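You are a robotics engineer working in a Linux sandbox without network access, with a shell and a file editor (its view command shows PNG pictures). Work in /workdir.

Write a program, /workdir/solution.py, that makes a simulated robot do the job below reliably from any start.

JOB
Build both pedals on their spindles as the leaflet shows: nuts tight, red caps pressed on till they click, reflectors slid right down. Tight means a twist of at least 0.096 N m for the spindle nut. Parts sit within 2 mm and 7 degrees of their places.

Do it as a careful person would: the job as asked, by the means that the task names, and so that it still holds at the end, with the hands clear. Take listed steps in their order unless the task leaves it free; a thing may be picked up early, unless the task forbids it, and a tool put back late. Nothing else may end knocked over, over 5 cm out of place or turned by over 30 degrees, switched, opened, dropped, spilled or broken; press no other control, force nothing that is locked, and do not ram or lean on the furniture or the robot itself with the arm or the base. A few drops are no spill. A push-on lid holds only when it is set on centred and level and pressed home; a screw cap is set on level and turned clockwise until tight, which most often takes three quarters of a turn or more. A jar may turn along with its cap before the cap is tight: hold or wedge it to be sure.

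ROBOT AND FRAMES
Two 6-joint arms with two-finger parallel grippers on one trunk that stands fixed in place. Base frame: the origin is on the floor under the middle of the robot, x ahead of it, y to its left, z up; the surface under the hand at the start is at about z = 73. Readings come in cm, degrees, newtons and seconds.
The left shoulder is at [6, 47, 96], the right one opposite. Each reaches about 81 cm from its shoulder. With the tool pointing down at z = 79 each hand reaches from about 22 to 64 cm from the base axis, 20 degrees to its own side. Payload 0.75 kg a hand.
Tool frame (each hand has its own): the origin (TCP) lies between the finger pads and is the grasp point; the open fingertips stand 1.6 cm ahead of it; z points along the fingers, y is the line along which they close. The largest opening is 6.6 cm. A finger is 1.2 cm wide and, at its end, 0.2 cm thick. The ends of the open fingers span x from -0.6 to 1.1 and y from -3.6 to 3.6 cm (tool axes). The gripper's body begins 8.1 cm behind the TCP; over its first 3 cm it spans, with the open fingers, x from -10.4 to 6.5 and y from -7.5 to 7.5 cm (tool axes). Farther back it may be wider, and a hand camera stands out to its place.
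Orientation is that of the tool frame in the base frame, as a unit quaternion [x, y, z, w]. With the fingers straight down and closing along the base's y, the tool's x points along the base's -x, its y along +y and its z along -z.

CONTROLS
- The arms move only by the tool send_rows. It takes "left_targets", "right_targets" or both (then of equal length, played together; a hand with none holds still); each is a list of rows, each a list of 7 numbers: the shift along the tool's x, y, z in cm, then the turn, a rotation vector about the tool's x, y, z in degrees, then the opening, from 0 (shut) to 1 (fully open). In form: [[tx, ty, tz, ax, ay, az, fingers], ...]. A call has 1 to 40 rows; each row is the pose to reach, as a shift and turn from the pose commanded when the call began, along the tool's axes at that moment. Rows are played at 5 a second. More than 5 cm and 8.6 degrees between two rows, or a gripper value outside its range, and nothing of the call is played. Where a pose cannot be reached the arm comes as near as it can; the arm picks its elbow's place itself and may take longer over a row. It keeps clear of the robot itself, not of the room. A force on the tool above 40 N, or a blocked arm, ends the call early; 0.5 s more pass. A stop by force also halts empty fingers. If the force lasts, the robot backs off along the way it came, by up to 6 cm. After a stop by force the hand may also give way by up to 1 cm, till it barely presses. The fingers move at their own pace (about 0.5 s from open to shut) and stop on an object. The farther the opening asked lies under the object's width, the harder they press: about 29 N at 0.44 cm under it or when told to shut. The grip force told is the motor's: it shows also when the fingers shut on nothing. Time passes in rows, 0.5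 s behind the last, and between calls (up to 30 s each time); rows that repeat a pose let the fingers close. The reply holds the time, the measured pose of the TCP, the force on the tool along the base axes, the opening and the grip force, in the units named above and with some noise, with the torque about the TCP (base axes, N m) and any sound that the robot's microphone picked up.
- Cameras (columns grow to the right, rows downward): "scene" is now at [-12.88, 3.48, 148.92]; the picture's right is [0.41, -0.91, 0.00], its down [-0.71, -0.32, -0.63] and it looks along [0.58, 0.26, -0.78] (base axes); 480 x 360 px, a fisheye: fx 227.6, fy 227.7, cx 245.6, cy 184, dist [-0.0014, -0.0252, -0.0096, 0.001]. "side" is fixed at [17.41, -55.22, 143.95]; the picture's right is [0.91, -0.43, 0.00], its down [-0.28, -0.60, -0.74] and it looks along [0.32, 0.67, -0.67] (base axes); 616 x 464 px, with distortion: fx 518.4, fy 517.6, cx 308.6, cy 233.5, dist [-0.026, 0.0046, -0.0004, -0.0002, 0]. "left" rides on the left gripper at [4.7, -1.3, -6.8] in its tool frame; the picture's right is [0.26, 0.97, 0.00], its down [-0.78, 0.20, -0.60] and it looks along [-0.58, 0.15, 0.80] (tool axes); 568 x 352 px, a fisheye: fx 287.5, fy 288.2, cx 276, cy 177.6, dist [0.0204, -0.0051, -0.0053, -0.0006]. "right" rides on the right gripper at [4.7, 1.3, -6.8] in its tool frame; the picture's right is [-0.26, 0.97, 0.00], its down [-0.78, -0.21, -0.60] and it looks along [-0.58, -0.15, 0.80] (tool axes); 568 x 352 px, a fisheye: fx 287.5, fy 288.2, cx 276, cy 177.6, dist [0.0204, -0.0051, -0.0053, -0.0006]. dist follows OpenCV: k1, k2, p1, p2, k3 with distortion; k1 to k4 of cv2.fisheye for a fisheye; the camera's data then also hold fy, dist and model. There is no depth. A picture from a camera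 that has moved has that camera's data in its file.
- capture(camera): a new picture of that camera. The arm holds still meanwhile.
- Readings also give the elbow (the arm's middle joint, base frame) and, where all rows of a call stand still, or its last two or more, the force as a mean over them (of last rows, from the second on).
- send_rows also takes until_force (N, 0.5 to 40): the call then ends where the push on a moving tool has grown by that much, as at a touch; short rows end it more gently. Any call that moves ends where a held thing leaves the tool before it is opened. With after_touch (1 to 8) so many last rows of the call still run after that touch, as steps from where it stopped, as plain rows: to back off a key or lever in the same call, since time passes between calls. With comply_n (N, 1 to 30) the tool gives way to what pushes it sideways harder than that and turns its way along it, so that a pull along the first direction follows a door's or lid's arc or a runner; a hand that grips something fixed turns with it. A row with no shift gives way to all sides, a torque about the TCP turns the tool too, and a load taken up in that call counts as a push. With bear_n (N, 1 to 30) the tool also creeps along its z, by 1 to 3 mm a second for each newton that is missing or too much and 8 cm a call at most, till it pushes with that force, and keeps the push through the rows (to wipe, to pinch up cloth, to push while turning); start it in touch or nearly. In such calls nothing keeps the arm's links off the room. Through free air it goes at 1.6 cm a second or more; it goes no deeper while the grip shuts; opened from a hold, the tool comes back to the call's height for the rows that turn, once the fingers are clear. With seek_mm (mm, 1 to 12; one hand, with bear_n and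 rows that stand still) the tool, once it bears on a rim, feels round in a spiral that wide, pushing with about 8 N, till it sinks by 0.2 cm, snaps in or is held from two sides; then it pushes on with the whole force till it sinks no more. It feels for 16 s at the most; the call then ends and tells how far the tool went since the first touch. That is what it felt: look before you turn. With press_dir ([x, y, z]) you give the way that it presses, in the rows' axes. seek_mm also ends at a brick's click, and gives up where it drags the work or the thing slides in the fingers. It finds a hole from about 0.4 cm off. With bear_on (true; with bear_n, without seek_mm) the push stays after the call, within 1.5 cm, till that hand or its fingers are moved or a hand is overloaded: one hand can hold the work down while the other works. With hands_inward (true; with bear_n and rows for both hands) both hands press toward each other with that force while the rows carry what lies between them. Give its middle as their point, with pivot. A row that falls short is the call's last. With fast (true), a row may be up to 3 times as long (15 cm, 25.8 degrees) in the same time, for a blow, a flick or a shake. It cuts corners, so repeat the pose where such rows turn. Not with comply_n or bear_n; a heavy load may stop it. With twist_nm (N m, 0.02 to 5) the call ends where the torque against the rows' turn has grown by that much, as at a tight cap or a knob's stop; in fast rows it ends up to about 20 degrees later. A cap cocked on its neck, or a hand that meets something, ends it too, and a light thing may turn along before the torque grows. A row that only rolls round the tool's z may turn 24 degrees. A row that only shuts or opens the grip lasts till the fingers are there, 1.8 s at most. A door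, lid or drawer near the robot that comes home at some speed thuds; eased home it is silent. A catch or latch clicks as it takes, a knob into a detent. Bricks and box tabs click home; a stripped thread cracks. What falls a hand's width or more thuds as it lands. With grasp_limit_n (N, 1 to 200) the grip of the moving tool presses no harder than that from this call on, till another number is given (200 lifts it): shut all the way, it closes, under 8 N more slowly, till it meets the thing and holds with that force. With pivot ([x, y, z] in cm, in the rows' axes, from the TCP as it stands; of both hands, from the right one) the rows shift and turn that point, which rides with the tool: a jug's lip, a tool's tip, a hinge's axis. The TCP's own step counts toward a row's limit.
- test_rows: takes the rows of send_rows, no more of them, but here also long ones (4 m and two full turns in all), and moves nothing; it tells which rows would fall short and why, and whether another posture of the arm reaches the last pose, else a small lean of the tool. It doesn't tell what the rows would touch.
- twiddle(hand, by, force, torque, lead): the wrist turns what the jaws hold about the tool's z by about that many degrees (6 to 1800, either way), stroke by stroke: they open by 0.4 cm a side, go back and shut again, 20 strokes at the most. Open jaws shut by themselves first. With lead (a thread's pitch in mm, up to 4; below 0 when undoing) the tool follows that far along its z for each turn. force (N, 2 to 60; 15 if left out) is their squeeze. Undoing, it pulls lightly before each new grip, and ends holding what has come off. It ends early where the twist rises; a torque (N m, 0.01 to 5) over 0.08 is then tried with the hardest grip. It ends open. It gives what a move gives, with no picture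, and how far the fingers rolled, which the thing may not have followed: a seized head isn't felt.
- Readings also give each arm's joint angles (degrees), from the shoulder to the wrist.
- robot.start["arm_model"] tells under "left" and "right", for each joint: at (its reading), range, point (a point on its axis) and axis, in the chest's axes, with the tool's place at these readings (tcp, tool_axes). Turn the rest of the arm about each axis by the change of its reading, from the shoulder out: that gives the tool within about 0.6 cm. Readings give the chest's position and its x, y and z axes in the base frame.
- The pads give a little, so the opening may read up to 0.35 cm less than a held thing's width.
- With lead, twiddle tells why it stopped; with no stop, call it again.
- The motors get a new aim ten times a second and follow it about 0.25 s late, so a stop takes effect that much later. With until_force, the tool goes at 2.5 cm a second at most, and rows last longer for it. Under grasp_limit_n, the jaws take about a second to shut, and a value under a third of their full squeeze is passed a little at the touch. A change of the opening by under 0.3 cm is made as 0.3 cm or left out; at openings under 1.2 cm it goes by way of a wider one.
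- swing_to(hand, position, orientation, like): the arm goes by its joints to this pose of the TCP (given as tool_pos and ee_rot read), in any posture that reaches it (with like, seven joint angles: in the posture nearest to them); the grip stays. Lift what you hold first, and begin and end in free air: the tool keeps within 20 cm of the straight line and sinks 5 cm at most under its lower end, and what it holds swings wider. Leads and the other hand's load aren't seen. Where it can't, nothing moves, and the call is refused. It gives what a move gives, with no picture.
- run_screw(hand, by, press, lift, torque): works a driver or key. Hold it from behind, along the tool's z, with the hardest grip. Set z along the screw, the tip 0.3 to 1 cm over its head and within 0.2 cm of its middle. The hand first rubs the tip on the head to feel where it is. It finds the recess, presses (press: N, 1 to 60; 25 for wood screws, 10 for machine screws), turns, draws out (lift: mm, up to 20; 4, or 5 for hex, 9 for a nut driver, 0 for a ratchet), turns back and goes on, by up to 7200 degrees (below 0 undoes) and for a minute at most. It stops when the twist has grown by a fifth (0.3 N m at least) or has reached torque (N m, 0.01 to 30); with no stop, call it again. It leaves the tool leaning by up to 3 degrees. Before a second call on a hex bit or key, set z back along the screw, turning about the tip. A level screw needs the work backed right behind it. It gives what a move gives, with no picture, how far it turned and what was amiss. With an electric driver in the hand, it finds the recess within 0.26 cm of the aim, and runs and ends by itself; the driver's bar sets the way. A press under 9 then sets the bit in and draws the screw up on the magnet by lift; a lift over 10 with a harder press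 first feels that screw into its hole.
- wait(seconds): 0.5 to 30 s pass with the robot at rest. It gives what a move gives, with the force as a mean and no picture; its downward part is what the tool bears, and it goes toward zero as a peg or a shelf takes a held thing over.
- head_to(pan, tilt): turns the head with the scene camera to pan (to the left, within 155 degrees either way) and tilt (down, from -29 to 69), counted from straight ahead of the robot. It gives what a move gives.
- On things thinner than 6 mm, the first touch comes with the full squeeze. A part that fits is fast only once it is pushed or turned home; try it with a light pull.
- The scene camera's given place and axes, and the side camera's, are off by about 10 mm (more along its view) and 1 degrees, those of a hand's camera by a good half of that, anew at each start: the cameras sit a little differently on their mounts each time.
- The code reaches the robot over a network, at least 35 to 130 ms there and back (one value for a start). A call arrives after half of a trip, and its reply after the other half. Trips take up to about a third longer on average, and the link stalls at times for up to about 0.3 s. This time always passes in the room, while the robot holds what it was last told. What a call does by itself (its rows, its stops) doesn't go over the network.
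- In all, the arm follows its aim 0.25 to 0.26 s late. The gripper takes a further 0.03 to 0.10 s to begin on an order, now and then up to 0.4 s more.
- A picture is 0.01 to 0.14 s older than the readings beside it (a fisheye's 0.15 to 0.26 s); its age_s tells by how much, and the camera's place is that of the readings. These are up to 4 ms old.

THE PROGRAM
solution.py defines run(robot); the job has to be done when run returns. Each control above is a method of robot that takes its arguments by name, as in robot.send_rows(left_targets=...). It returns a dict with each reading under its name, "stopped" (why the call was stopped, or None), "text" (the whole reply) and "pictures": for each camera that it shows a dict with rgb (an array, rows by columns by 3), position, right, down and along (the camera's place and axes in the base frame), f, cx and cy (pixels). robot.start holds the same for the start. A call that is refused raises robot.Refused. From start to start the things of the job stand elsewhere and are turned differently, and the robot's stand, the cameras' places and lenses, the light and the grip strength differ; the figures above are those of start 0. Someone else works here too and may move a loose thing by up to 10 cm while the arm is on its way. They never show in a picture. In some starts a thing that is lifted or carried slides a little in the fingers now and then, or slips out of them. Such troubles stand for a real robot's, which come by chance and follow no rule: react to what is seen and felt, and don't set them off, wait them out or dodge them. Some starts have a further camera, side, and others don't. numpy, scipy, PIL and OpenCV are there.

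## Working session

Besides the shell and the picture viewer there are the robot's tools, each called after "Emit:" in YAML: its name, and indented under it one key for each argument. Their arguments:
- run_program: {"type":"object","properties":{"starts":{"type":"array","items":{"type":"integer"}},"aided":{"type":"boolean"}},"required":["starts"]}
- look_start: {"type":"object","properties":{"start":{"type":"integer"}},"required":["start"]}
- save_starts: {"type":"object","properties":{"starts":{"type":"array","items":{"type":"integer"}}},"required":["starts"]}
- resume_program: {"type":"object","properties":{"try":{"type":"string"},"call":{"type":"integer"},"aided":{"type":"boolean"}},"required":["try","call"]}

Start 0 reads:
time: 0.0
left_tool_pos: [36.01, 21.35, 104.87]
left_ee_rot: [0.0, 1.0, 0.004, -0.004]
left_force: [0.2, -0.1, -0.1]
left_moment: [0.03, 0.0, -0.01]
left_width: 6.6
left_grip_force: 0.0
left_joint angles: [40.6, 7.3, 0.0, 83.0, 0.0, 90.5, 40.5]
left_elbow: [13.39, 40.69, 125.0]
right_tool_pos: [28.37, -6.23, 106.58]
right_ee_rot: [-0.001, 1.0, -0.005, -0.003]
right_force: [-0.1, -0.2, -0.2]
right_moment: [0.02, 0.04, -0.02]
right_width: 6.6
right_grip_force: 0.0
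right_joint angles: [61.3, 23.0, 0.0, 56.8, 0.0, 100.9, 61.1]
right_elbow: [14.3, -31.91, 121.27]
chest position: [-0.0, 0.01, 95.99]
chest axes: [[1.0, 0.0, 0.0], [0.0, 1.0, 0.0], [0.0, 0.0, 1.0]]
head pan, tilt: [24.0, 50.9]
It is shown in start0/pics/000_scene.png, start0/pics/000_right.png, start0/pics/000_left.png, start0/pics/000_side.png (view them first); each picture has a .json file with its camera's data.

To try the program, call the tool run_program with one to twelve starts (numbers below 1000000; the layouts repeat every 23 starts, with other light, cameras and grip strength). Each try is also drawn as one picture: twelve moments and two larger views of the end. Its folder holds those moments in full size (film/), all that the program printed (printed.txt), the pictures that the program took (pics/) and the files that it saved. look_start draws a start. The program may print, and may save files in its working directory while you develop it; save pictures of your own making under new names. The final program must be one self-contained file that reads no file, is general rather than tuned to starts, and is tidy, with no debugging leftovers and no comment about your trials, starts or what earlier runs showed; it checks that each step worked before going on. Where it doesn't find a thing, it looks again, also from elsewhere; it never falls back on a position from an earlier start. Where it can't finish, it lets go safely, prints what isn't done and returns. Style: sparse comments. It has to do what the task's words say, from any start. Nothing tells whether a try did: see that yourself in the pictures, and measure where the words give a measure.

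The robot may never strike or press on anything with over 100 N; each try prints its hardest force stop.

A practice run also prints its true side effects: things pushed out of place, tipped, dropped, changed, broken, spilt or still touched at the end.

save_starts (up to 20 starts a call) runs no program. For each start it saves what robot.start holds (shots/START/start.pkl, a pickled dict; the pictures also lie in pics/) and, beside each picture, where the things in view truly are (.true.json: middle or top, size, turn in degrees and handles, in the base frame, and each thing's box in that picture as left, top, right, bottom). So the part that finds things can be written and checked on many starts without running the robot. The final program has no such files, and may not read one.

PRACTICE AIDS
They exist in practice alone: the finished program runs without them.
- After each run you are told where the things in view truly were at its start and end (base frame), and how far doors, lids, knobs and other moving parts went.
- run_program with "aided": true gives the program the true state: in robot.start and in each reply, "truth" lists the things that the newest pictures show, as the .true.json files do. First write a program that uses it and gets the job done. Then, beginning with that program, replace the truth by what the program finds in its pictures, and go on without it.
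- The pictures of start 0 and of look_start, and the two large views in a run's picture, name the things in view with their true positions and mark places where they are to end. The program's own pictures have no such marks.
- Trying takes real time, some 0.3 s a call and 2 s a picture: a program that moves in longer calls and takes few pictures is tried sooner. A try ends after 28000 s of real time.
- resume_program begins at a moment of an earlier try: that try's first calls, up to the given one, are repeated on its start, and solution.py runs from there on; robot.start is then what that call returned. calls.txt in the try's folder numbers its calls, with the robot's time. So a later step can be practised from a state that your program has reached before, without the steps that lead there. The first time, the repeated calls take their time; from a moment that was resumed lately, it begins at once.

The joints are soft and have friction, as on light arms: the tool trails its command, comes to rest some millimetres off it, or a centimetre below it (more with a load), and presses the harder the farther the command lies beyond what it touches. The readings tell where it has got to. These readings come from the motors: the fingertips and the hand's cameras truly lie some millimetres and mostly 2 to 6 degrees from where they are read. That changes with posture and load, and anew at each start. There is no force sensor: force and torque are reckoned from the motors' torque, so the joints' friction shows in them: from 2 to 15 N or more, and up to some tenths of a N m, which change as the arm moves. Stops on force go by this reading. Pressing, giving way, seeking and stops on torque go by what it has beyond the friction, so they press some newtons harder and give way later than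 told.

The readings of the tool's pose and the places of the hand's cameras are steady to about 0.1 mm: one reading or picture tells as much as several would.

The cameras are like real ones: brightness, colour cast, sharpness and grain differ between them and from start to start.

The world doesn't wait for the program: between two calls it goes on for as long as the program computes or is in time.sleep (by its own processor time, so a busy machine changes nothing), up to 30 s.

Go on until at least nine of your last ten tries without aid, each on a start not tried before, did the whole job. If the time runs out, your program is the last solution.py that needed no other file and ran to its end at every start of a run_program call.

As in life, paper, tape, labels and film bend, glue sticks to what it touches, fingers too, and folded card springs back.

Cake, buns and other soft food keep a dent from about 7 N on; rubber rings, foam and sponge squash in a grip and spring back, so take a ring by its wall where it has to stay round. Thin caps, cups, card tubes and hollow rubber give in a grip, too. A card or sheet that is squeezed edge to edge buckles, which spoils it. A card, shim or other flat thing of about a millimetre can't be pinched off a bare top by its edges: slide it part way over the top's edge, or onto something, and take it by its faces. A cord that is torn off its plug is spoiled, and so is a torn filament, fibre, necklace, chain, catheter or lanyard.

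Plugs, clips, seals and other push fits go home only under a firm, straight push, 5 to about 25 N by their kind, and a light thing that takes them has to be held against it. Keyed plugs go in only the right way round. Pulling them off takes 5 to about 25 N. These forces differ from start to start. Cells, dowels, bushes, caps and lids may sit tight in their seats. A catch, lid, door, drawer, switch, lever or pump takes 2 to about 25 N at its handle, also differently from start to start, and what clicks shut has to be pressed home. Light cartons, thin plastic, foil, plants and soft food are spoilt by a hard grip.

```bash
cd /workdir; ls -laR . | head -50; cat start0/pics/*.json; nproc; free -g; python3 -c "import cv2, scipy, numpy; print(cv2.__version__, scipy.__version__, numpy.__version__)"; python3 --version; pip list 2>/dev/null
```

```text
.:
total 16
drwxr-xr-x  4 agent agent 4096 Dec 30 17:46 .
drwxr-xr-x 22 root  root  4096 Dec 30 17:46 ..
drwxr-xr-x  2 agent agent 4096 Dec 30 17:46 pics
drwxr-xr-x  3 agent agent 4096 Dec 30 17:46 start0

./pics:
total 8
drwxr-xr-x 2 agent agent 4096 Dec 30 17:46 .
drwxr-xr-x 4 agent agent 4096 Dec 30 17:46 ..

./start0:
total 12
drwxr-xr-x 3 agent agent 4096 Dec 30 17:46 .
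drwxr-xr-x 4 agent agent 4096 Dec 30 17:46 ..
drwxr-xr-x 2 agent agent 4096 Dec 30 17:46 pics

./start0/pics:
total 1292
drwxr-xr-x 2 agent agent   4096 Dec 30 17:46 .
drwxr-xr-x 3 agent agent   4096 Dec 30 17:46 ..
-rw-r--r-- 1 agent agent    274 Jan  1  1970 000_left.json
-rw-r--r-- 1 agent agent 277630 Jan  1  1970 000_left.png
-rw-r--r-- 1 agent agent    275 Jan  1  1970 000_right.json
-rw-r--r-- 1 agent agent 312267 Jan  1  1970 000_right.png
-rw-r--r-- 1 agent agent    271 Jan  1  1970 000_scene.json
-rw-r--r-- 1 agent agent 231409 Jan  1  1970 000_scene.png
-rw-r--r-- 1 agent agent    275 Jan  1  1970 000_side.json
-rw-r--r-- 1 agent agent 468908 Jan  1  1970 000_side.png
{"position": [31.33, 20.04, 111.65], "right": [-0.2553, 0.9668, 0.0117], "down": [0.7811, 0.1992, 0.5919], "along": [0.5699, 0.1602, -0.8059], "f": 287.5, "cx": 276.0, "cy": 177.6, "fy": 288.2, "dist": [0.0204, -0.0051, -0.0053, -0.0006], "model": "fisheye", "age_s": 0.178}{"position": [23.63, -4.95, 113.33], "right": [0.2546, 0.9669, -0.0118], "down": [0.7791, -0.198, 0.5948], "along": [0.5729, -0.1607, -0.8038], "f": 287.5, "cx": 276.0, "cy": 177.6, "fy": 288.2, "dist": [0.0204, -0.0051, -0.0053, -0.0006], "model": "fisheye", "age_s": 0.178}{"position": [-12.88, 3.48, 148.92], "right": [0.4069, -0.9135, 0.0], "down": [-0.709, -0.3158, -0.6306], "along": [0.576, 0.2566, -0.7761], "f": 227.6, "cx": 245.6, "cy": 184.0, "fy": 227.7, "dist": [-0.0014, -0.0252, -0.0096, 0.001], "model": "fisheye", "age_s": 0.222}{"position": [17.41, -55.22, 143.95], "right": [0.9051, -0.4251, 0.0], "down": [-0.2838, -0.6042, -0.7446], "along": [0.3166, 0.674, -0.6675], "f": 518.4, "cx": 308.6, "cy": 233.5, "fy": 517.6, "dist": [-0.026, 0.0046, -0.0004, -0.0002, 0], "model": "radial", "age_s": 0.103}2
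               total        used        free      shared  buff/cache   available
Mem:               3           0           3           0           0           3
Swap:              0           0           0
4.12.0 1.16.1 2.3.5
Python 3.13.15
```

View /workdir/start0/pics/000_scene.png

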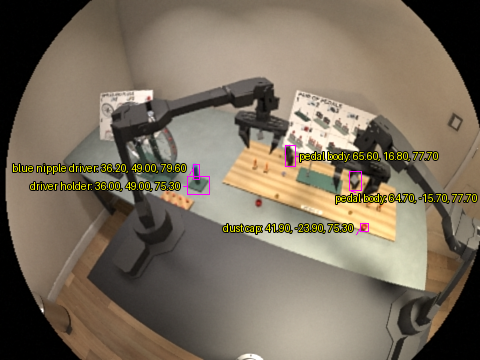

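View /workdir/start0/pics/000_side.png

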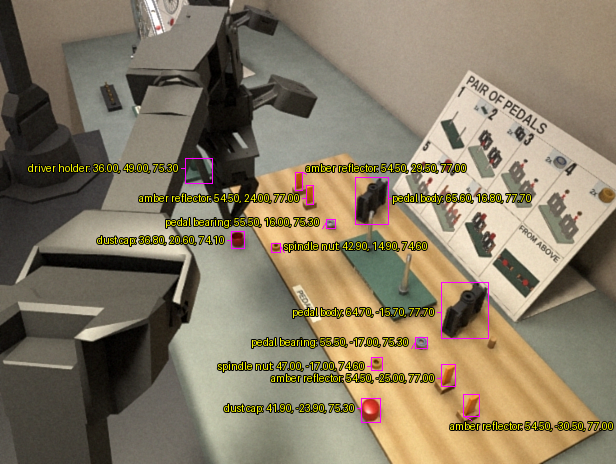

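View /workdir/start0/pics/000_left.png

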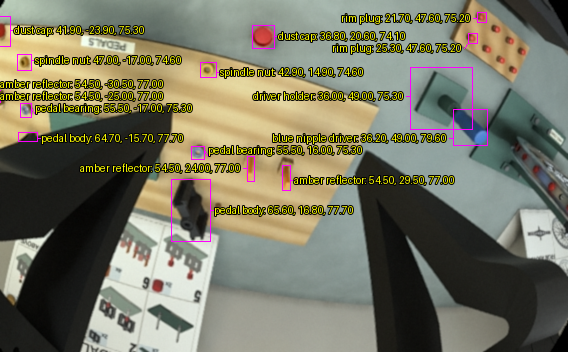

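View /workdir/start0/pics/000_right.png

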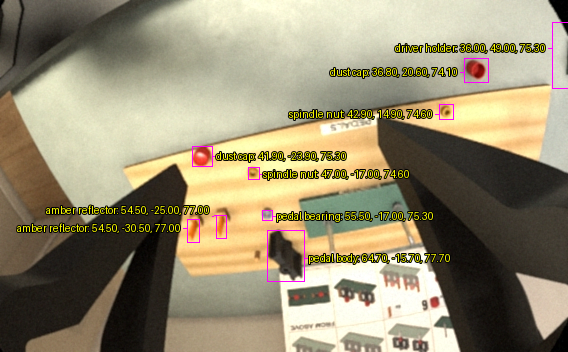

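Emit:
save_starts:
  starts: [0,1,2,3,4,5,6,7,8,9,10,11,12,13,14,15,16,17,18,19]

```text
shots/0: start.pkl, pics/000_scene.true.json, pics/000_right.true.json, pics/000_left.true.json, pics/000_side.true.json
shots/1: start.pkl, pics/000_scene.true.json, pics/000_right.true.json, pics/000_left.true.json, pics/000_side.true.json
shots/2: start.pkl, pics/000_scene.true.json, pics/000_right.true.json, pics/000_left.true.json, pics/000_side.true.json
shots/3: start.pkl, pics/000_scene.true.json, pics/000_right.true.json, pics/000_left.true.json, pics/000_side.true.json
shots/4: start.pkl, pics/000_scene.true.json, pics/000_right.true.json, pics/000_left.true.json, pics/000_side.true.json
shots/5: start.pkl, pics/000_scene.true.json, pics/000_right.true.json, pics/000_left.true.json, pics/000_side.true.json
shots/6: start.pkl, pics/000_scene.true.json, pics/000_right.true.json, pics/000_left.true.json, pics/000_side.true.json
shots/7: start.pkl, pics/000_scene.true.json, pics/000_right.true.json, pics/000_left.true.json, pics/000_side.true.json
shots/8: start.pkl, pics/000_scene.true.json, pics/000_right.true.json, pics/000_left.true.json, pics/000_side.true.json
shots/9: start.pkl, pics/000_scene.true.json, pics/000_right.true.json, pics/000_left.true.json, pics/000_side.true.json
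shots/10: start.pkl, pics/000_scene.true.json, pics/000_right.true.json, pics/000_left.true.json, pics/000_side.true.json
shots/11: start.pkl, pics/000_scene.true.json, pics/000_right.true.json, pics/000_left.true.json, pics/000_side.true.json
shots/12: start.pkl, pics/000_scene.true.json, pics/000_right.true.json, pics/000_left.true.json, pics/000_side.true.json
shots/13: start.pkl, pics/000_scene.true.json, pics/000_right.true.json, pics/000_left.true.json, pics/000_side.true.json
shots/14: start.pkl, pics/000_scene.true.json, pics/000_right.true.json, pics/000_left.true.json, pics/000_side.true.json
shots/15: start.pkl, pics/000_scene.true.json, pics/000_right.true.json, pics/000_left.true.json, pics/000_side.true.json
shots/16: start.pkl, pics/000_scene.true.json, pics/000_right.true.json, pics/000_left.true.json, pics/000_side.true.json
shots/17: start.pkl, pics/000_scene.true.json, pics/000_right.true.json, pics/000_left.true.json, pics/000_side.true.json
shots/18: start.pkl, pics/000_scene.true.json, pics/000_right.true.json, pics/000_left.true.json, pics/000_side.true.json
shots/19: start.pkl, pics/000_scene.true.json, pics/000_right.true.json, pics/000_left.true.json, pics/000_side.true.json
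```

Emit:
save_starts:
  starts: [20,21,22,23,24,25,26,27,28,29,30,31,32,33,34,35,36,37,38,39]

```text
shots/20: start.pkl, pics/000_scene.true.json, pics/000_right.true.json, pics/000_left.true.json, pics/000_side.true.json
shots/21: start.pkl, pics/000_scene.true.json, pics/000_right.true.json, pics/000_left.true.json, pics/000_side.true.json
shots/22: start.pkl, pics/000_scene.true.json, pics/000_right.true.json, pics/000_left.true.json, pics/000_side.true.json
shots/23: start.pkl, pics/000_scene.true.json, pics/000_right.true.json, pics/000_left.true.json, pics/000_side.true.json
shots/24: start.pkl, pics/000_scene.true.json, pics/000_right.true.json, pics/000_left.true.json, pics/000_side.true.json
shots/25: start.pkl, pics/000_scene.true.json, pics/000_right.true.json, pics/000_left.true.json, pics/000_side.true.json
shots/26: start.pkl, pics/000_scene.true.json, pics/000_right.true.json, pics/000_left.true.json, pics/000_side.true.json
shots/27: start.pkl, pics/000_scene.true.json, pics/000_right.true.json, pics/000_left.true.json, pics/000_side.true.json
shots/28: start.pkl, pics/000_scene.true.json, pics/000_right.true.json, pics/000_left.true.json, pics/000_side.true.json
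shots/29: start.pkl, pics/000_scene.true.json, pics/000_right.true.json, pics/000_left.true.json, pics/000_side.true.json
shots/30: start.pkl, pics/000_scene.true.json, pics/000_right.true.json, pics/000_left.true.json, pics/000_side.true.json
shots/31: start.pkl, pics/000_scene.true.json, pics/000_right.true.json, pics/000_left.true.json, pics/000_side.true.json
shots/32: start.pkl, pics/000_scene.true.json, pics/000_right.true.json, pics/000_left.true.json, pics/000_side.true.json
shots/33: start.pkl, pics/000_scene.true.json, pics/000_right.true.json, pics/000_left.true.json, pics/000_side.true.json
shots/34: start.pkl, pics/000_scene.true.json, pics/000_right.true.json, pics/000_left.true.json, pics/000_side.true.json
shots/35: start.pkl, pics/000_scene.true.json, pics/000_right.true.json, pics/000_left.true.json, pics/000_side.true.json
shots/36: start.pkl, pics/000_scene.true.json, pics/000_right.true.json, pics/000_left.true.json, pics/000_side.true.json
shots/37: start.pkl, pics/000_scene.true.json, pics/000_right.true.json, pics/000_left.true.json, pics/000_side.true.json
shots/38: start.pkl, pics/000_scene.true.json, pics/000_right.true.json, pics/000_left.true.json, pics/000_side.true.json
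shots/39: start.pkl, pics/000_scene.true.json, pics/000_right.true.json, pics/000_left.true.json, pics/000_side.true.json
```

```bash
cd /workdir; ls shots/0 shots/0/pics; for f in shots/0/pics/*.true.json; do echo $f; cat $f; echo; done; python3 -c "
import pickle
s=pickle.load(open('shots/0/start.pkl','rb'))
for k,v in s.items():
    if k!='pictures': print(k, repr(v))
for k,v in s['pictures'].items(): print(k,{a:(b if a!='rgb' else b.shape) for a,b in v.items()})
"
```

```text
shots/0:
pics
start.pkl

shots/0/pics:
000_left.json
000_left.png
000_left.true.json
000_right.json
000_right.png
000_right.true.json
000_scene.json
000_scene.png
000_scene.true.json
000_side.json
000_side.png
000_side.true.json
shots/0/pics/000_left.true.json
{"time_s": 0.0, "things": [{"name": "pedal body", "centre": [65.6, 16.8, 77.7], "size": [8.7, 2.5, 7.0], "yaw": 28.0, "tilt": 0, "foot_top_z": [74.2, 81.2], "box": [171, 179, 210, 241]}, {"name": "pedal bearing", "centre": [55.5, 16.0, 75.3], "size": [1.9, 1.9, 0.6], "yaw": -90.0, "tilt": 0, "foot_top_z": [75.0, 75.6], "box": [191, 146, 204, 159]}, {"name": "amber reflector", "centre": [54.5, 24.0, 77.0], "size": [0.6, 1.4, 5.6], "yaw": -90.0, "tilt": 0, "foot_top_z": [74.2, 79.8], "box": [247, 156, 254, 181]}, {"name": "amber reflector", "centre": [54.5, 29.5, 77.0], "size": [0.6, 1.4, 5.6], "yaw": -90.0, "tilt": 0, "foot_top_z": [74.2, 79.8], "box": [282, 165, 290, 190]}, {"name": "pedal body", "centre": [64.7, -15.7, 77.7], "size": [8.7, 2.5, 7.0], "yaw": 19.0, "tilt": 0, "foot_top_z": [74.2, 81.2], "box": [18, 132, 37, 141]}, {"name": "pedal bearing", "centre": [55.5, -17.0, 75.3], "size": [1.9, 1.9, 0.6], "yaw": -90.0, "tilt": 0, "foot_top_z": [75.0, 75.6], "box": [20, 103, 31, 117]}, {"name": "amber reflector", "centre": [54.5, -25.0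, 77.0], "size": [0.6, 1.4, 5.6], "yaw": -90.0, "tilt": 0, "foot_top_z": [74.2, 79.8], "box": [-21, 94, -1, 114]}, {"name": "amber reflector", "centre": [54.5, -30.5, 77.0], "size": [0.6, 1.4, 5.6], "yaw": -90.0, "tilt": 0, "foot_top_z": [74.2, 79.8], "box": [-36, 90, -17, 110]}, {"name": "spindle nut", "centre": [42.9, 14.9, 74.6], "size": [1.8, 1.8, 0.9], "yaw": 28.0, "tilt": 0, "foot_top_z": [74.2, 75.1], "box": [200, 62, 216, 77]}, {"name": "dust cap", "centre": [36.8, 20.6, 74.1], "size": [2.6, 2.6, 2.2], "yaw": -153.0, "tilt": 180, "foot_top_z": [73.0, 75.2], "box": [252, 25, 274, 48]}, {"name": "spindle nut", "centre": [47.0, -17.0, 74.6], "size": [1.8, 1.8, 0.9], "yaw": -90.0, "tilt": 0, "foot_top_z": [74.2, 75.1], "box": [17, 54, 31, 70]}, {"name": "dust cap", "centre": [41.9, -23.9, 75.3], "size": [2.6, 2.6, 2.2], "yaw": -177.0, "tilt": 0, "foot_top_z": [74.2, 76.4], "box": [-15, 16, 10, 46]}, {"name": "blue nipple driver", "centre": [36.2, 49.0, 79.6], "size": [2.4, 2.2, 10.8], "yaw": -90.0, "tilt": 2, "foot_top_z": [74.2, 85.0], "box": [453, 109, 487, 145]}, {"name": "rim plug", "centre": [25.3, 47.6, 75.2], "size": [1.0, 1.0, 0.8], "yaw": -90.0, "tilt": 0, "foot_top_z": [74.8, 75.6], "box": [468, 33, 477, 43]}, {"name": "driver holder", "centre": [36.0, 49.0, 75.3], "size": [7.0, 7.0, 4.6], "yaw": -90.0, "tilt": 0, "foot_top_z": [73.0, 77.6], "box": [410, 67, 472, 129]}, {"name": "rim plug", "centre": [21.7, 47.6, 75.2], "size": [1.0, 1.0, 0.8], "yaw": -90.0, "tilt": 0, "foot_top_z": [74.8, 75.6], "box": [477, 12, 486, 22]}]}
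shots/0/pics/000_right.true.json
{"time_s": 0.0, "things": [{"name": "pedal body", "centre": [65.6, 16.8, 77.7], "size": [8.7, 2.5, 7.0], "yaw": 28.0, "tilt": 0, "foot_top_z": [74.2, 81.2]}, {"name": "pedal bearing", "centre": [55.5, 16.0, 75.3], "size": [1.9, 1.9, 0.6], "yaw": -90.0, "tilt": 0, "foot_top_z": [75.0, 75.6]}, {"name": "amber reflector", "centre": [54.5, 24.0, 77.0], "size": [0.6, 1.4, 5.6], "yaw": -90.0, "tilt": 0, "foot_top_z": [74.2, 79.8]}, {"name": "amber reflector", "centre": [54.5, 29.5, 77.0], "size": [0.6, 1.4, 5.6], "yaw": -90.0, "tilt": 0, "foot_top_z": [74.2, 79.8]}, {"name": "pedal body", "centre": [64.7, -15.7, 77.7], "size": [8.7, 2.5, 7.0], "yaw": 19.0, "tilt": 0, "foot_top_z": [74.2, 81.2], "box": [267, 230, 304, 281]}, {"name": "pedal bearing", "centre": [55.5, -17.0, 75.3], "size": [1.9, 1.9, 0.6], "yaw": -90.0, "tilt": 0, "foot_top_z": [75.0, 75.6], "box": [262, 210, 272, 220]}, {"name": "amber reflector", "centre": [54.5, -25.0, 77.0], "size": [0.6, 1.4, 5.6], "yaw": -90.0, "tilt": 0, "foot_top_z": [74.2, 79.8], "box": [216, 215, 226, 238]}, {"name": "amber reflector", "centre": [54.5, -30.5, 77.0], "size": [0.6, 1.4, 5.6], "yaw": -90.0, "tilt": 0, "foot_top_z": [74.2, 79.8], "box": [187, 219, 199, 242]}, {"name": "spindle nut", "centre": [42.9, 14.9, 74.6], "size": [1.8, 1.8, 0.9], "yaw": 28.0, "tilt": 0, "foot_top_z": [74.2, 75.1], "box": [439, 104, 453, 119]}, {"name": "dust cap", "centre": [36.8, 20.6, 74.1], "size": [2.6, 2.6, 2.2], "yaw": -153.0, "tilt": 180, "foot_top_z": [73.0, 75.2], "box": [464, 58, 488, 82]}, {"name": "spindle nut", "centre": [47.0, -17.0, 74.6], "size": [1.8, 1.8, 0.9], "yaw": -90.0, "tilt": 0, "foot_top_z": [74.2, 75.1], "box": [248, 167, 259, 179]}, {"name": "dust cap", "centre": [41.9, -23.9, 75.3], "size":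 [2.6, 2.6, 2.2], "yaw": -177.0, "tilt": 0, "foot_top_z": [74.2, 76.4], "box": [192, 146, 212, 166]}, {"name": "blue nipple driver", "centre": [36.2, 49.0, 79.6], "size": [2.4, 2.2, 10.8], "yaw": -90.0, "tilt": 2, "foot_top_z": [74.2, 85.0]}, {"name": "rim plug", "centre": [25.3, 47.6, 75.2], "size": [1.0, 1.0, 0.8], "yaw": -90.0, "tilt": 0, "foot_top_z": [74.8, 75.6]}, {"name": "driver holder", "centre": [36.0, 49.0, 75.3], "size": [7.0, 7.0, 4.6], "yaw": -90.0, "tilt": 0, "foot_top_z": [73.0, 77.6], "box": [552, 22, 595, 88]}, {"name": "rim plug", "centre": [21.7, 47.6, 75.2], "size": [1.0, 1.0, 0.8], "yaw": -90.0, "tilt": 0, "foot_top_z": [74.8, 75.6]}]}
shots/0/pics/000_scene.true.json
{"time_s": 0.0, "things": [{"name": "pedal body", "centre": [65.6, 16.8, 77.7], "size": [8.7, 2.5, 7.0], "yaw": 28.0, "tilt": 0, "foot_top_z": [74.2, 81.2], "box": [285, 145, 295, 166]}, {"name": "pedal bearing", "centre": [55.5, 16.0, 75.3], "size": [1.9, 1.9, 0.6], "yaw": -90.0, "tilt": 0, "foot_top_z": [75.0, 75.6]}, {"name": "amber reflector", "centre": [54.5, 24.0, 77.0], "size": [0.6, 1.4, 5.6], "yaw": -90.0, "tilt": 0, "foot_top_z": [74.2, 79.8]}, {"name": "amber reflector", "centre": [54.5, 29.5, 77.0], "size": [0.6, 1.4, 5.6], "yaw": -90.0, "tilt": 0, "foot_top_z": [74.2, 79.8]}, {"name": "pedal body", "centre": [64.7, -15.7, 77.7], "size": [8.7, 2.5, 7.0], "yaw": 19.0, "tilt": 0, "foot_top_z": [74.2, 81.2], "box": [349, 171, 361, 190]}, {"name": "pedal bearing", "centre": [55.5, -17.0, 75.3], "size": [1.9, 1.9, 0.6], "yaw": -90.0, "tilt": 0, "foot_top_z": [75.0, 75.6]}, {"name": "amber reflector", "centre": [54.5, -25.0, 77.0], "size": [0.6, 1.4, 5.6], "yaw": -90.0, "tilt": 0, "foot_top_z": [74.2, 79.8]}, {"name": "amber reflector", "centre": [54.5, -30.5, 77.0], "size": [0.6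, 1.4, 5.6], "yaw": -90.0, "tilt": 0, "foot_top_z": [74.2, 79.8]}, {"name": "spindle nut", "centre": [42.9, 14.9, 74.6], "size": [1.8, 1.8, 0.9], "yaw": 28.0, "tilt": 0, "foot_top_z": [74.2, 75.1]}, {"name": "dust cap", "centre": [36.8, 20.6, 74.1], "size": [2.6, 2.6, 2.2], "yaw": -153.0, "tilt": 180, "foot_top_z": [73.0, 75.2]}, {"name": "spindle nut", "centre": [47.0, -17.0, 74.6], "size": [1.8, 1.8, 0.9], "yaw": -90.0, "tilt": 0, "foot_top_z": [74.2, 75.1]}, {"name": "dust cap", "centre": [41.9, -23.9, 75.3], "size": [2.6, 2.6, 2.2], "yaw": -177.0, "tilt": 0, "foot_top_z": [74.2, 76.4], "box": [360, 223, 368, 231]}, {"name": "blue nipple driver", "centre": [36.2, 49.0, 79.6], "size": [2.4, 2.2, 10.8], "yaw": -90.0, "tilt": 2, "foot_top_z": [74.2, 85.0], "box": [193, 164, 199, 179]}, {"name": "rim plug", "centre": [25.3, 47.6, 75.2], "size": [1.0, 1.0, 0.8], "yaw": -90.0, "tilt": 0, "foot_top_z": [74.8, 75.6]}, {"name": "driver holder", "centre": [36.0, 49.0, 75.3], "size": [7.0, 7.0, 4.6], "yaw": -90.0, "tilt": 0, "foot_top_z": [73.0, 77.6], "box": [187, 176, 209, 194]}, {"name": "rim plug", "centre": [21.7, 47.6, 75.2], "size": [1.0, 1.0, 0.8], "yaw": -90.0, "tilt": 0, "foot_top_z": [74.8, 75.6]}]}
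shots/0/pics/000_side.true.json
{"time_s": 0.0, "things": [{"name": "pedal body", "centre": [65.6, 16.8, 77.7], "size": [8.7, 2.5, 7.0], "yaw": 28.0, "tilt": 0, "foot_top_z": [74.2, 81.2], "box": [355, 177, 388, 224]}, {"name": "pedal bearing", "centre": [55.5, 16.0, 75.3], "size": [1.9, 1.9, 0.6], "yaw": -90.0, "tilt": 0, "foot_top_z": [75.0, 75.6], "box": [326, 219, 335, 228]}, {"name": "amber reflector", "centre": [54.5, 24.0, 77.0], "size": [0.6, 1.4, 5.6], "yaw": -90.0, "tilt": 0, "foot_top_z": [74.2, 79.8], "box": [306, 185, 313, 204]}, {"name": "amber reflector", "centre": [54.5, 29.5, 77.0], "size": [0.6, 1.4, 5.6], "yaw": -90.0, "tilt": 0, "foot_top_z": [74.2, 79.8], "box": [295, 172, 302, 190]}, {"name": "pedal body", "centre": [64.7, -15.7, 77.7], "size": [8.7, 2.5, 7.0], "yaw": 19.0, "tilt": 0, "foot_top_z": [74.2, 81.2], "box": [441, 282, 488, 338]}, {"name": "pedal bearing", "centre": [55.5, -17.0, 75.3], "size": [1.9, 1.9, 0.6], "yaw": -90.0, "tilt": 0, "foot_top_z": [75.0, 75.6], "box": [415, 337, 427, 348]}, {"name": "amber reflector", "centre": [54.5, -25.0, 77.0], "size": [0.6, 1.4, 5.6], "yaw": -90.0, "tilt": 0, "foot_top_z": [74.2, 79.8], "box": [441, 364, 455, 386]}, {"name": "amber reflector", "centre": [54.5, -30.5, 77.0], "size": [0.6, 1.4, 5.6], "yaw": -90.0, "tilt": 0, "foot_top_z": [74.2, 79.8], "box": [463, 394, 479, 416]}, {"name": "spindle nut", "centre": [42.9, 14.9, 74.6], "size": [1.8, 1.8, 0.9], "yaw": 28.0, "tilt": 0, "foot_top_z": [74.2, 75.1], "box": [271, 243, 280, 252]}, {"name": "dust cap", "centre": [36.8, 20.6, 74.1], "size": [2.6, 2.6, 2.2], "yaw": -153.0, "tilt": 180, "foot_top_z": [73.0, 75.2], "box": [231, 231, 244, 248]}, {"name": "spindle nut", "centre": [47.0, -17.0, 74.6], "size": [1.8, 1.8, 0.9], "yaw": -90.0, "tilt": 0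, "foot_top_z": [74.2, 75.1], "box": [371, 357, 382, 370]}, {"name": "dust cap", "centre": [41.9, -23.9, 75.3], "size": [2.6, 2.6, 2.2], "yaw": -177.0, "tilt": 0, "foot_top_z": [74.2, 76.4], "box": [361, 398, 380, 422]}, {"name": "blue nipple driver", "centre": [36.2, 49.0, 79.6], "size": [2.4, 2.2, 10.8], "yaw": -90.0, "tilt": 2, "foot_top_z": [74.2, 85.0]}, {"name": "rim plug", "centre": [25.3, 47.6, 75.2], "size": [1.0, 1.0, 0.8], "yaw": -90.0, "tilt": 0, "foot_top_z": [74.8, 75.6]}, {"name": "driver holder", "centre": [36.0, 49.0, 75.3], "size": [7.0, 7.0, 4.6], "yaw": -90.0, "tilt": 0, "foot_top_z": [73.0, 77.6], "box": [185, 158, 212, 183]}, {"name": "rim plug", "centre": [21.7, 47.6, 75.2], "size": [1.0, 1.0, 0.8], "yaw": -90.0, "tilt": 0, "foot_top_z": [74.8, 75.6]}]}
stopped None
text 'time: 0.0\nleft_tool_pos: [36.01, 21.35, 104.87]\nleft_ee_rot: [0.0, 1.0, 0.004, -0.004]\nleft_force: [0.2, -0.1, -0.1]\nleft_moment: [0.03, 0.0, -0.01]\nleft_width: 6.6\nleft_grip_force: 0.0\nleft_joint angles: [40.6, 7.3, 0.0, 83.0, 0.0, 90.5, 40.5]\nleft_elbow: [13.39, 40.69, 125.0]\nright_tool_pos: [28.37, -6.23, 106.58]\nright_ee_rot: [-0.001, 1.0, -0.005, -0.003]\nright_force: [-0.1, -0.2, -0.2]\nright_moment: [0.02, 0.04, -0.02]\nright_width: 6.6\nright_grip_force: 0.0\nright_joint angles: [61.3, 23.0, 0.0, 56.8, 0.0, 100.9, 61.1]\nright_elbow: [14.3, -31.91, 121.27]\nchest position: [-0.0, 0.01, 95.99]\nchest axes: [[1.0, 0.0, 0.0], [0.0, 1.0, 0.0], [0.0, 0.0, 1.0]]\nhead pan, tilt: [24.0, 50.9]'
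time 0.0
left_tool_pos [36.01, 21.35, 104.87]
left_ee_rot [0.0, 1.0, 0.004, -0.004]
left_force [0.2, -0.1, -0.1]
left_moment [0.03, 0.0, -0.01]
left_width 6.6
left_grip_force 0.0
left_joint angles [40.6, 7.3, 0.0, 83.0, 0.0, 90.5, 40.5]
left_elbow [13.39, 40.69, 125.0]
right_tool_pos [28.37, -6.23, 106.58]
right_ee_rot [-0.001, 1.0, -0.005, -0.003]
right_force [-0.1, -0.2, -0.2]
right_moment [0.02, 0.04, -0.02]
right_width 6.6
right_grip_force 0.0
right_joint angles [61.3, 23.0, 0.0, 56.8, 0.0, 100.9, 61.1]
right_elbow [14.3, -31.91, 121.27]
chest position [-0.0, 0.01, 95.99]
chest axes [[1.0, 0.0, 0.0], [0.0, 1.0, 0.0], [0.0, 0.0, 1.0]]
head pan, tilt [24.0, 50.9]
arm_model {'left': {'at': [40.55, 7.32, 0.0, 83.0, -0.05, 90.46, 40.49], 'range': [[-175.0, 175.0], [-104.0, 70.0], [0.0, 0.0], [2.0, 178.0], [-175.0, 175.0], [-105.0, 126.0], [-175.0, 175.0]], 'point': [[6.0, 47.0, -4.8], [6.0, 47.0, 0.0], [6.0, 47.0, 0.0], [13.39, 40.67, 29.0], [28.59, 27.67, 28.89], [36.19, 21.17, 28.83], [36.08, 21.27, 18.36]], 'axis': [[0.0, 0.0, -1.0], [0.6501, 0.7598, 0.0], [0.0, 0.0, 0.0], [0.6501, 0.7598, 0.0], [-0.7598, 0.6501, 0.0055], [0.6501, 0.7598, 0.0008], [0.0097, -0.0094, 0.9999]], 'slides': [False, False, False, False, False, False, False], 'tcp': [36.0, 21.36, 8.86], 'tool_axes': [[-1.0, 0.0002, 0.0089], [0.0003, 1.0, 0.0094], [-0.0089, 0.0094, -0.9999]]}, 'right': {'at': [61.27, 23.02, 0.0, 56.84, 0.01, 100.87, 61.13], 'range': [[-175.0, 175.0], [-104.0, 70.0], [0.0, 0.0], [2.0, 178.0], [-175.0, 175.0], [-105.0, 126.0], [-175.0, 175.0]], 'point': [[6.0, -47.0, -4.81], [6.0, -47.0, 0.0], [6.0, -47.0, 0.0], [14.28, -31.91, 25.28], [23.74, -14.64, 28.8], [28.47, -6.01, 30.56], [28.41, -6.13, 20.09]], 'axis': [[0.0, 0.0, 1.0], [-0.8769, 0.4807, 0.0], [0.0, 0.0, 0.0], [-0.8769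, 0.4807, 0.0], [0.4732, 0.8632, 0.1759], [-0.8769, 0.4807, 0.0001], [-0.0063, -0.0112, -0.9999]], 'slides': [False, False, False, False, False, False, False], 'tcp': [28.35, -6.23, 10.59], 'tool_axes': [[-1.0, -0.0017, 0.0055], [-0.0017, 0.9999, -0.0112], [-0.0055, -0.0112, -0.9999]]}}
scene {'position': array([-12.88,   3.48, 148.92]), 'right': array([ 0.4069, -0.9135,  0.    ]), 'down': array([-0.709 , -0.3158, -0.6306]), 'along': array([ 0.576 ,  0.2566, -0.7761]), 'f': 227.6, 'cx': 245.6, 'cy': 184.0, 'fy': 227.7, 'dist': array([-0.0014, -0.0252, -0.0096,  0.001 ]), 'model': 'fisheye', 'age_s': 0.222, 'rgb': (360, 480, 3)}
right {'position': array([ 23.63,  -4.95, 113.33]), 'right': array([ 0.2546,  0.9669, -0.0118]), 'down': array([ 0.7791, -0.198 ,  0.5948]), 'along': array([ 0.5729, -0.1607, -0.8038]), 'f': 287.5, 'cx': 276.0, 'cy': 177.6, 'fy': 288.2, 'dist': array([ 0.0204, -0.0051, -0.0053, -0.0006]), 'model': 'fisheye', 'age_s': 0.178, 'rgb': (352, 568, 3)}
left {'position': array([ 31.33,  20.04, 111.65]), 'right': array([-0.2553,  0.9668,  0.0117]), 'down': array([0.7811, 0.1992, 0.5919]), 'along': array([ 0.5699,  0.1602, -0.8059]), 'f': 287.5, 'cx': 276.0, 'cy': 177.6, 'fy': 288.2, 'dist': array([ 0.0204, -0.0051, -0.0053, -0.0006]), 'model': 'fisheye', 'age_s': 0.178, 'rgb': (352, 568, 3)}
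side {'position': array([ 17.41, -55.22, 143.95]), 'right': array([ 0.9051, -0.4251,  0.    ]), 'down': array([-0.2838, -0.6042, -0.7446]), 'along': array([ 0.3166,  0.674 , -0.6675]), 'f': 518.4, 'cx': 308.6, 'cy': 233.5, 'fy': 517.6, 'dist': array([-0.026 ,  0.0046, -0.0004, -0.0002,  0.    ]), 'model': 'radial', 'age_s': 0.103, 'rgb': (464, 616, 3)}
```

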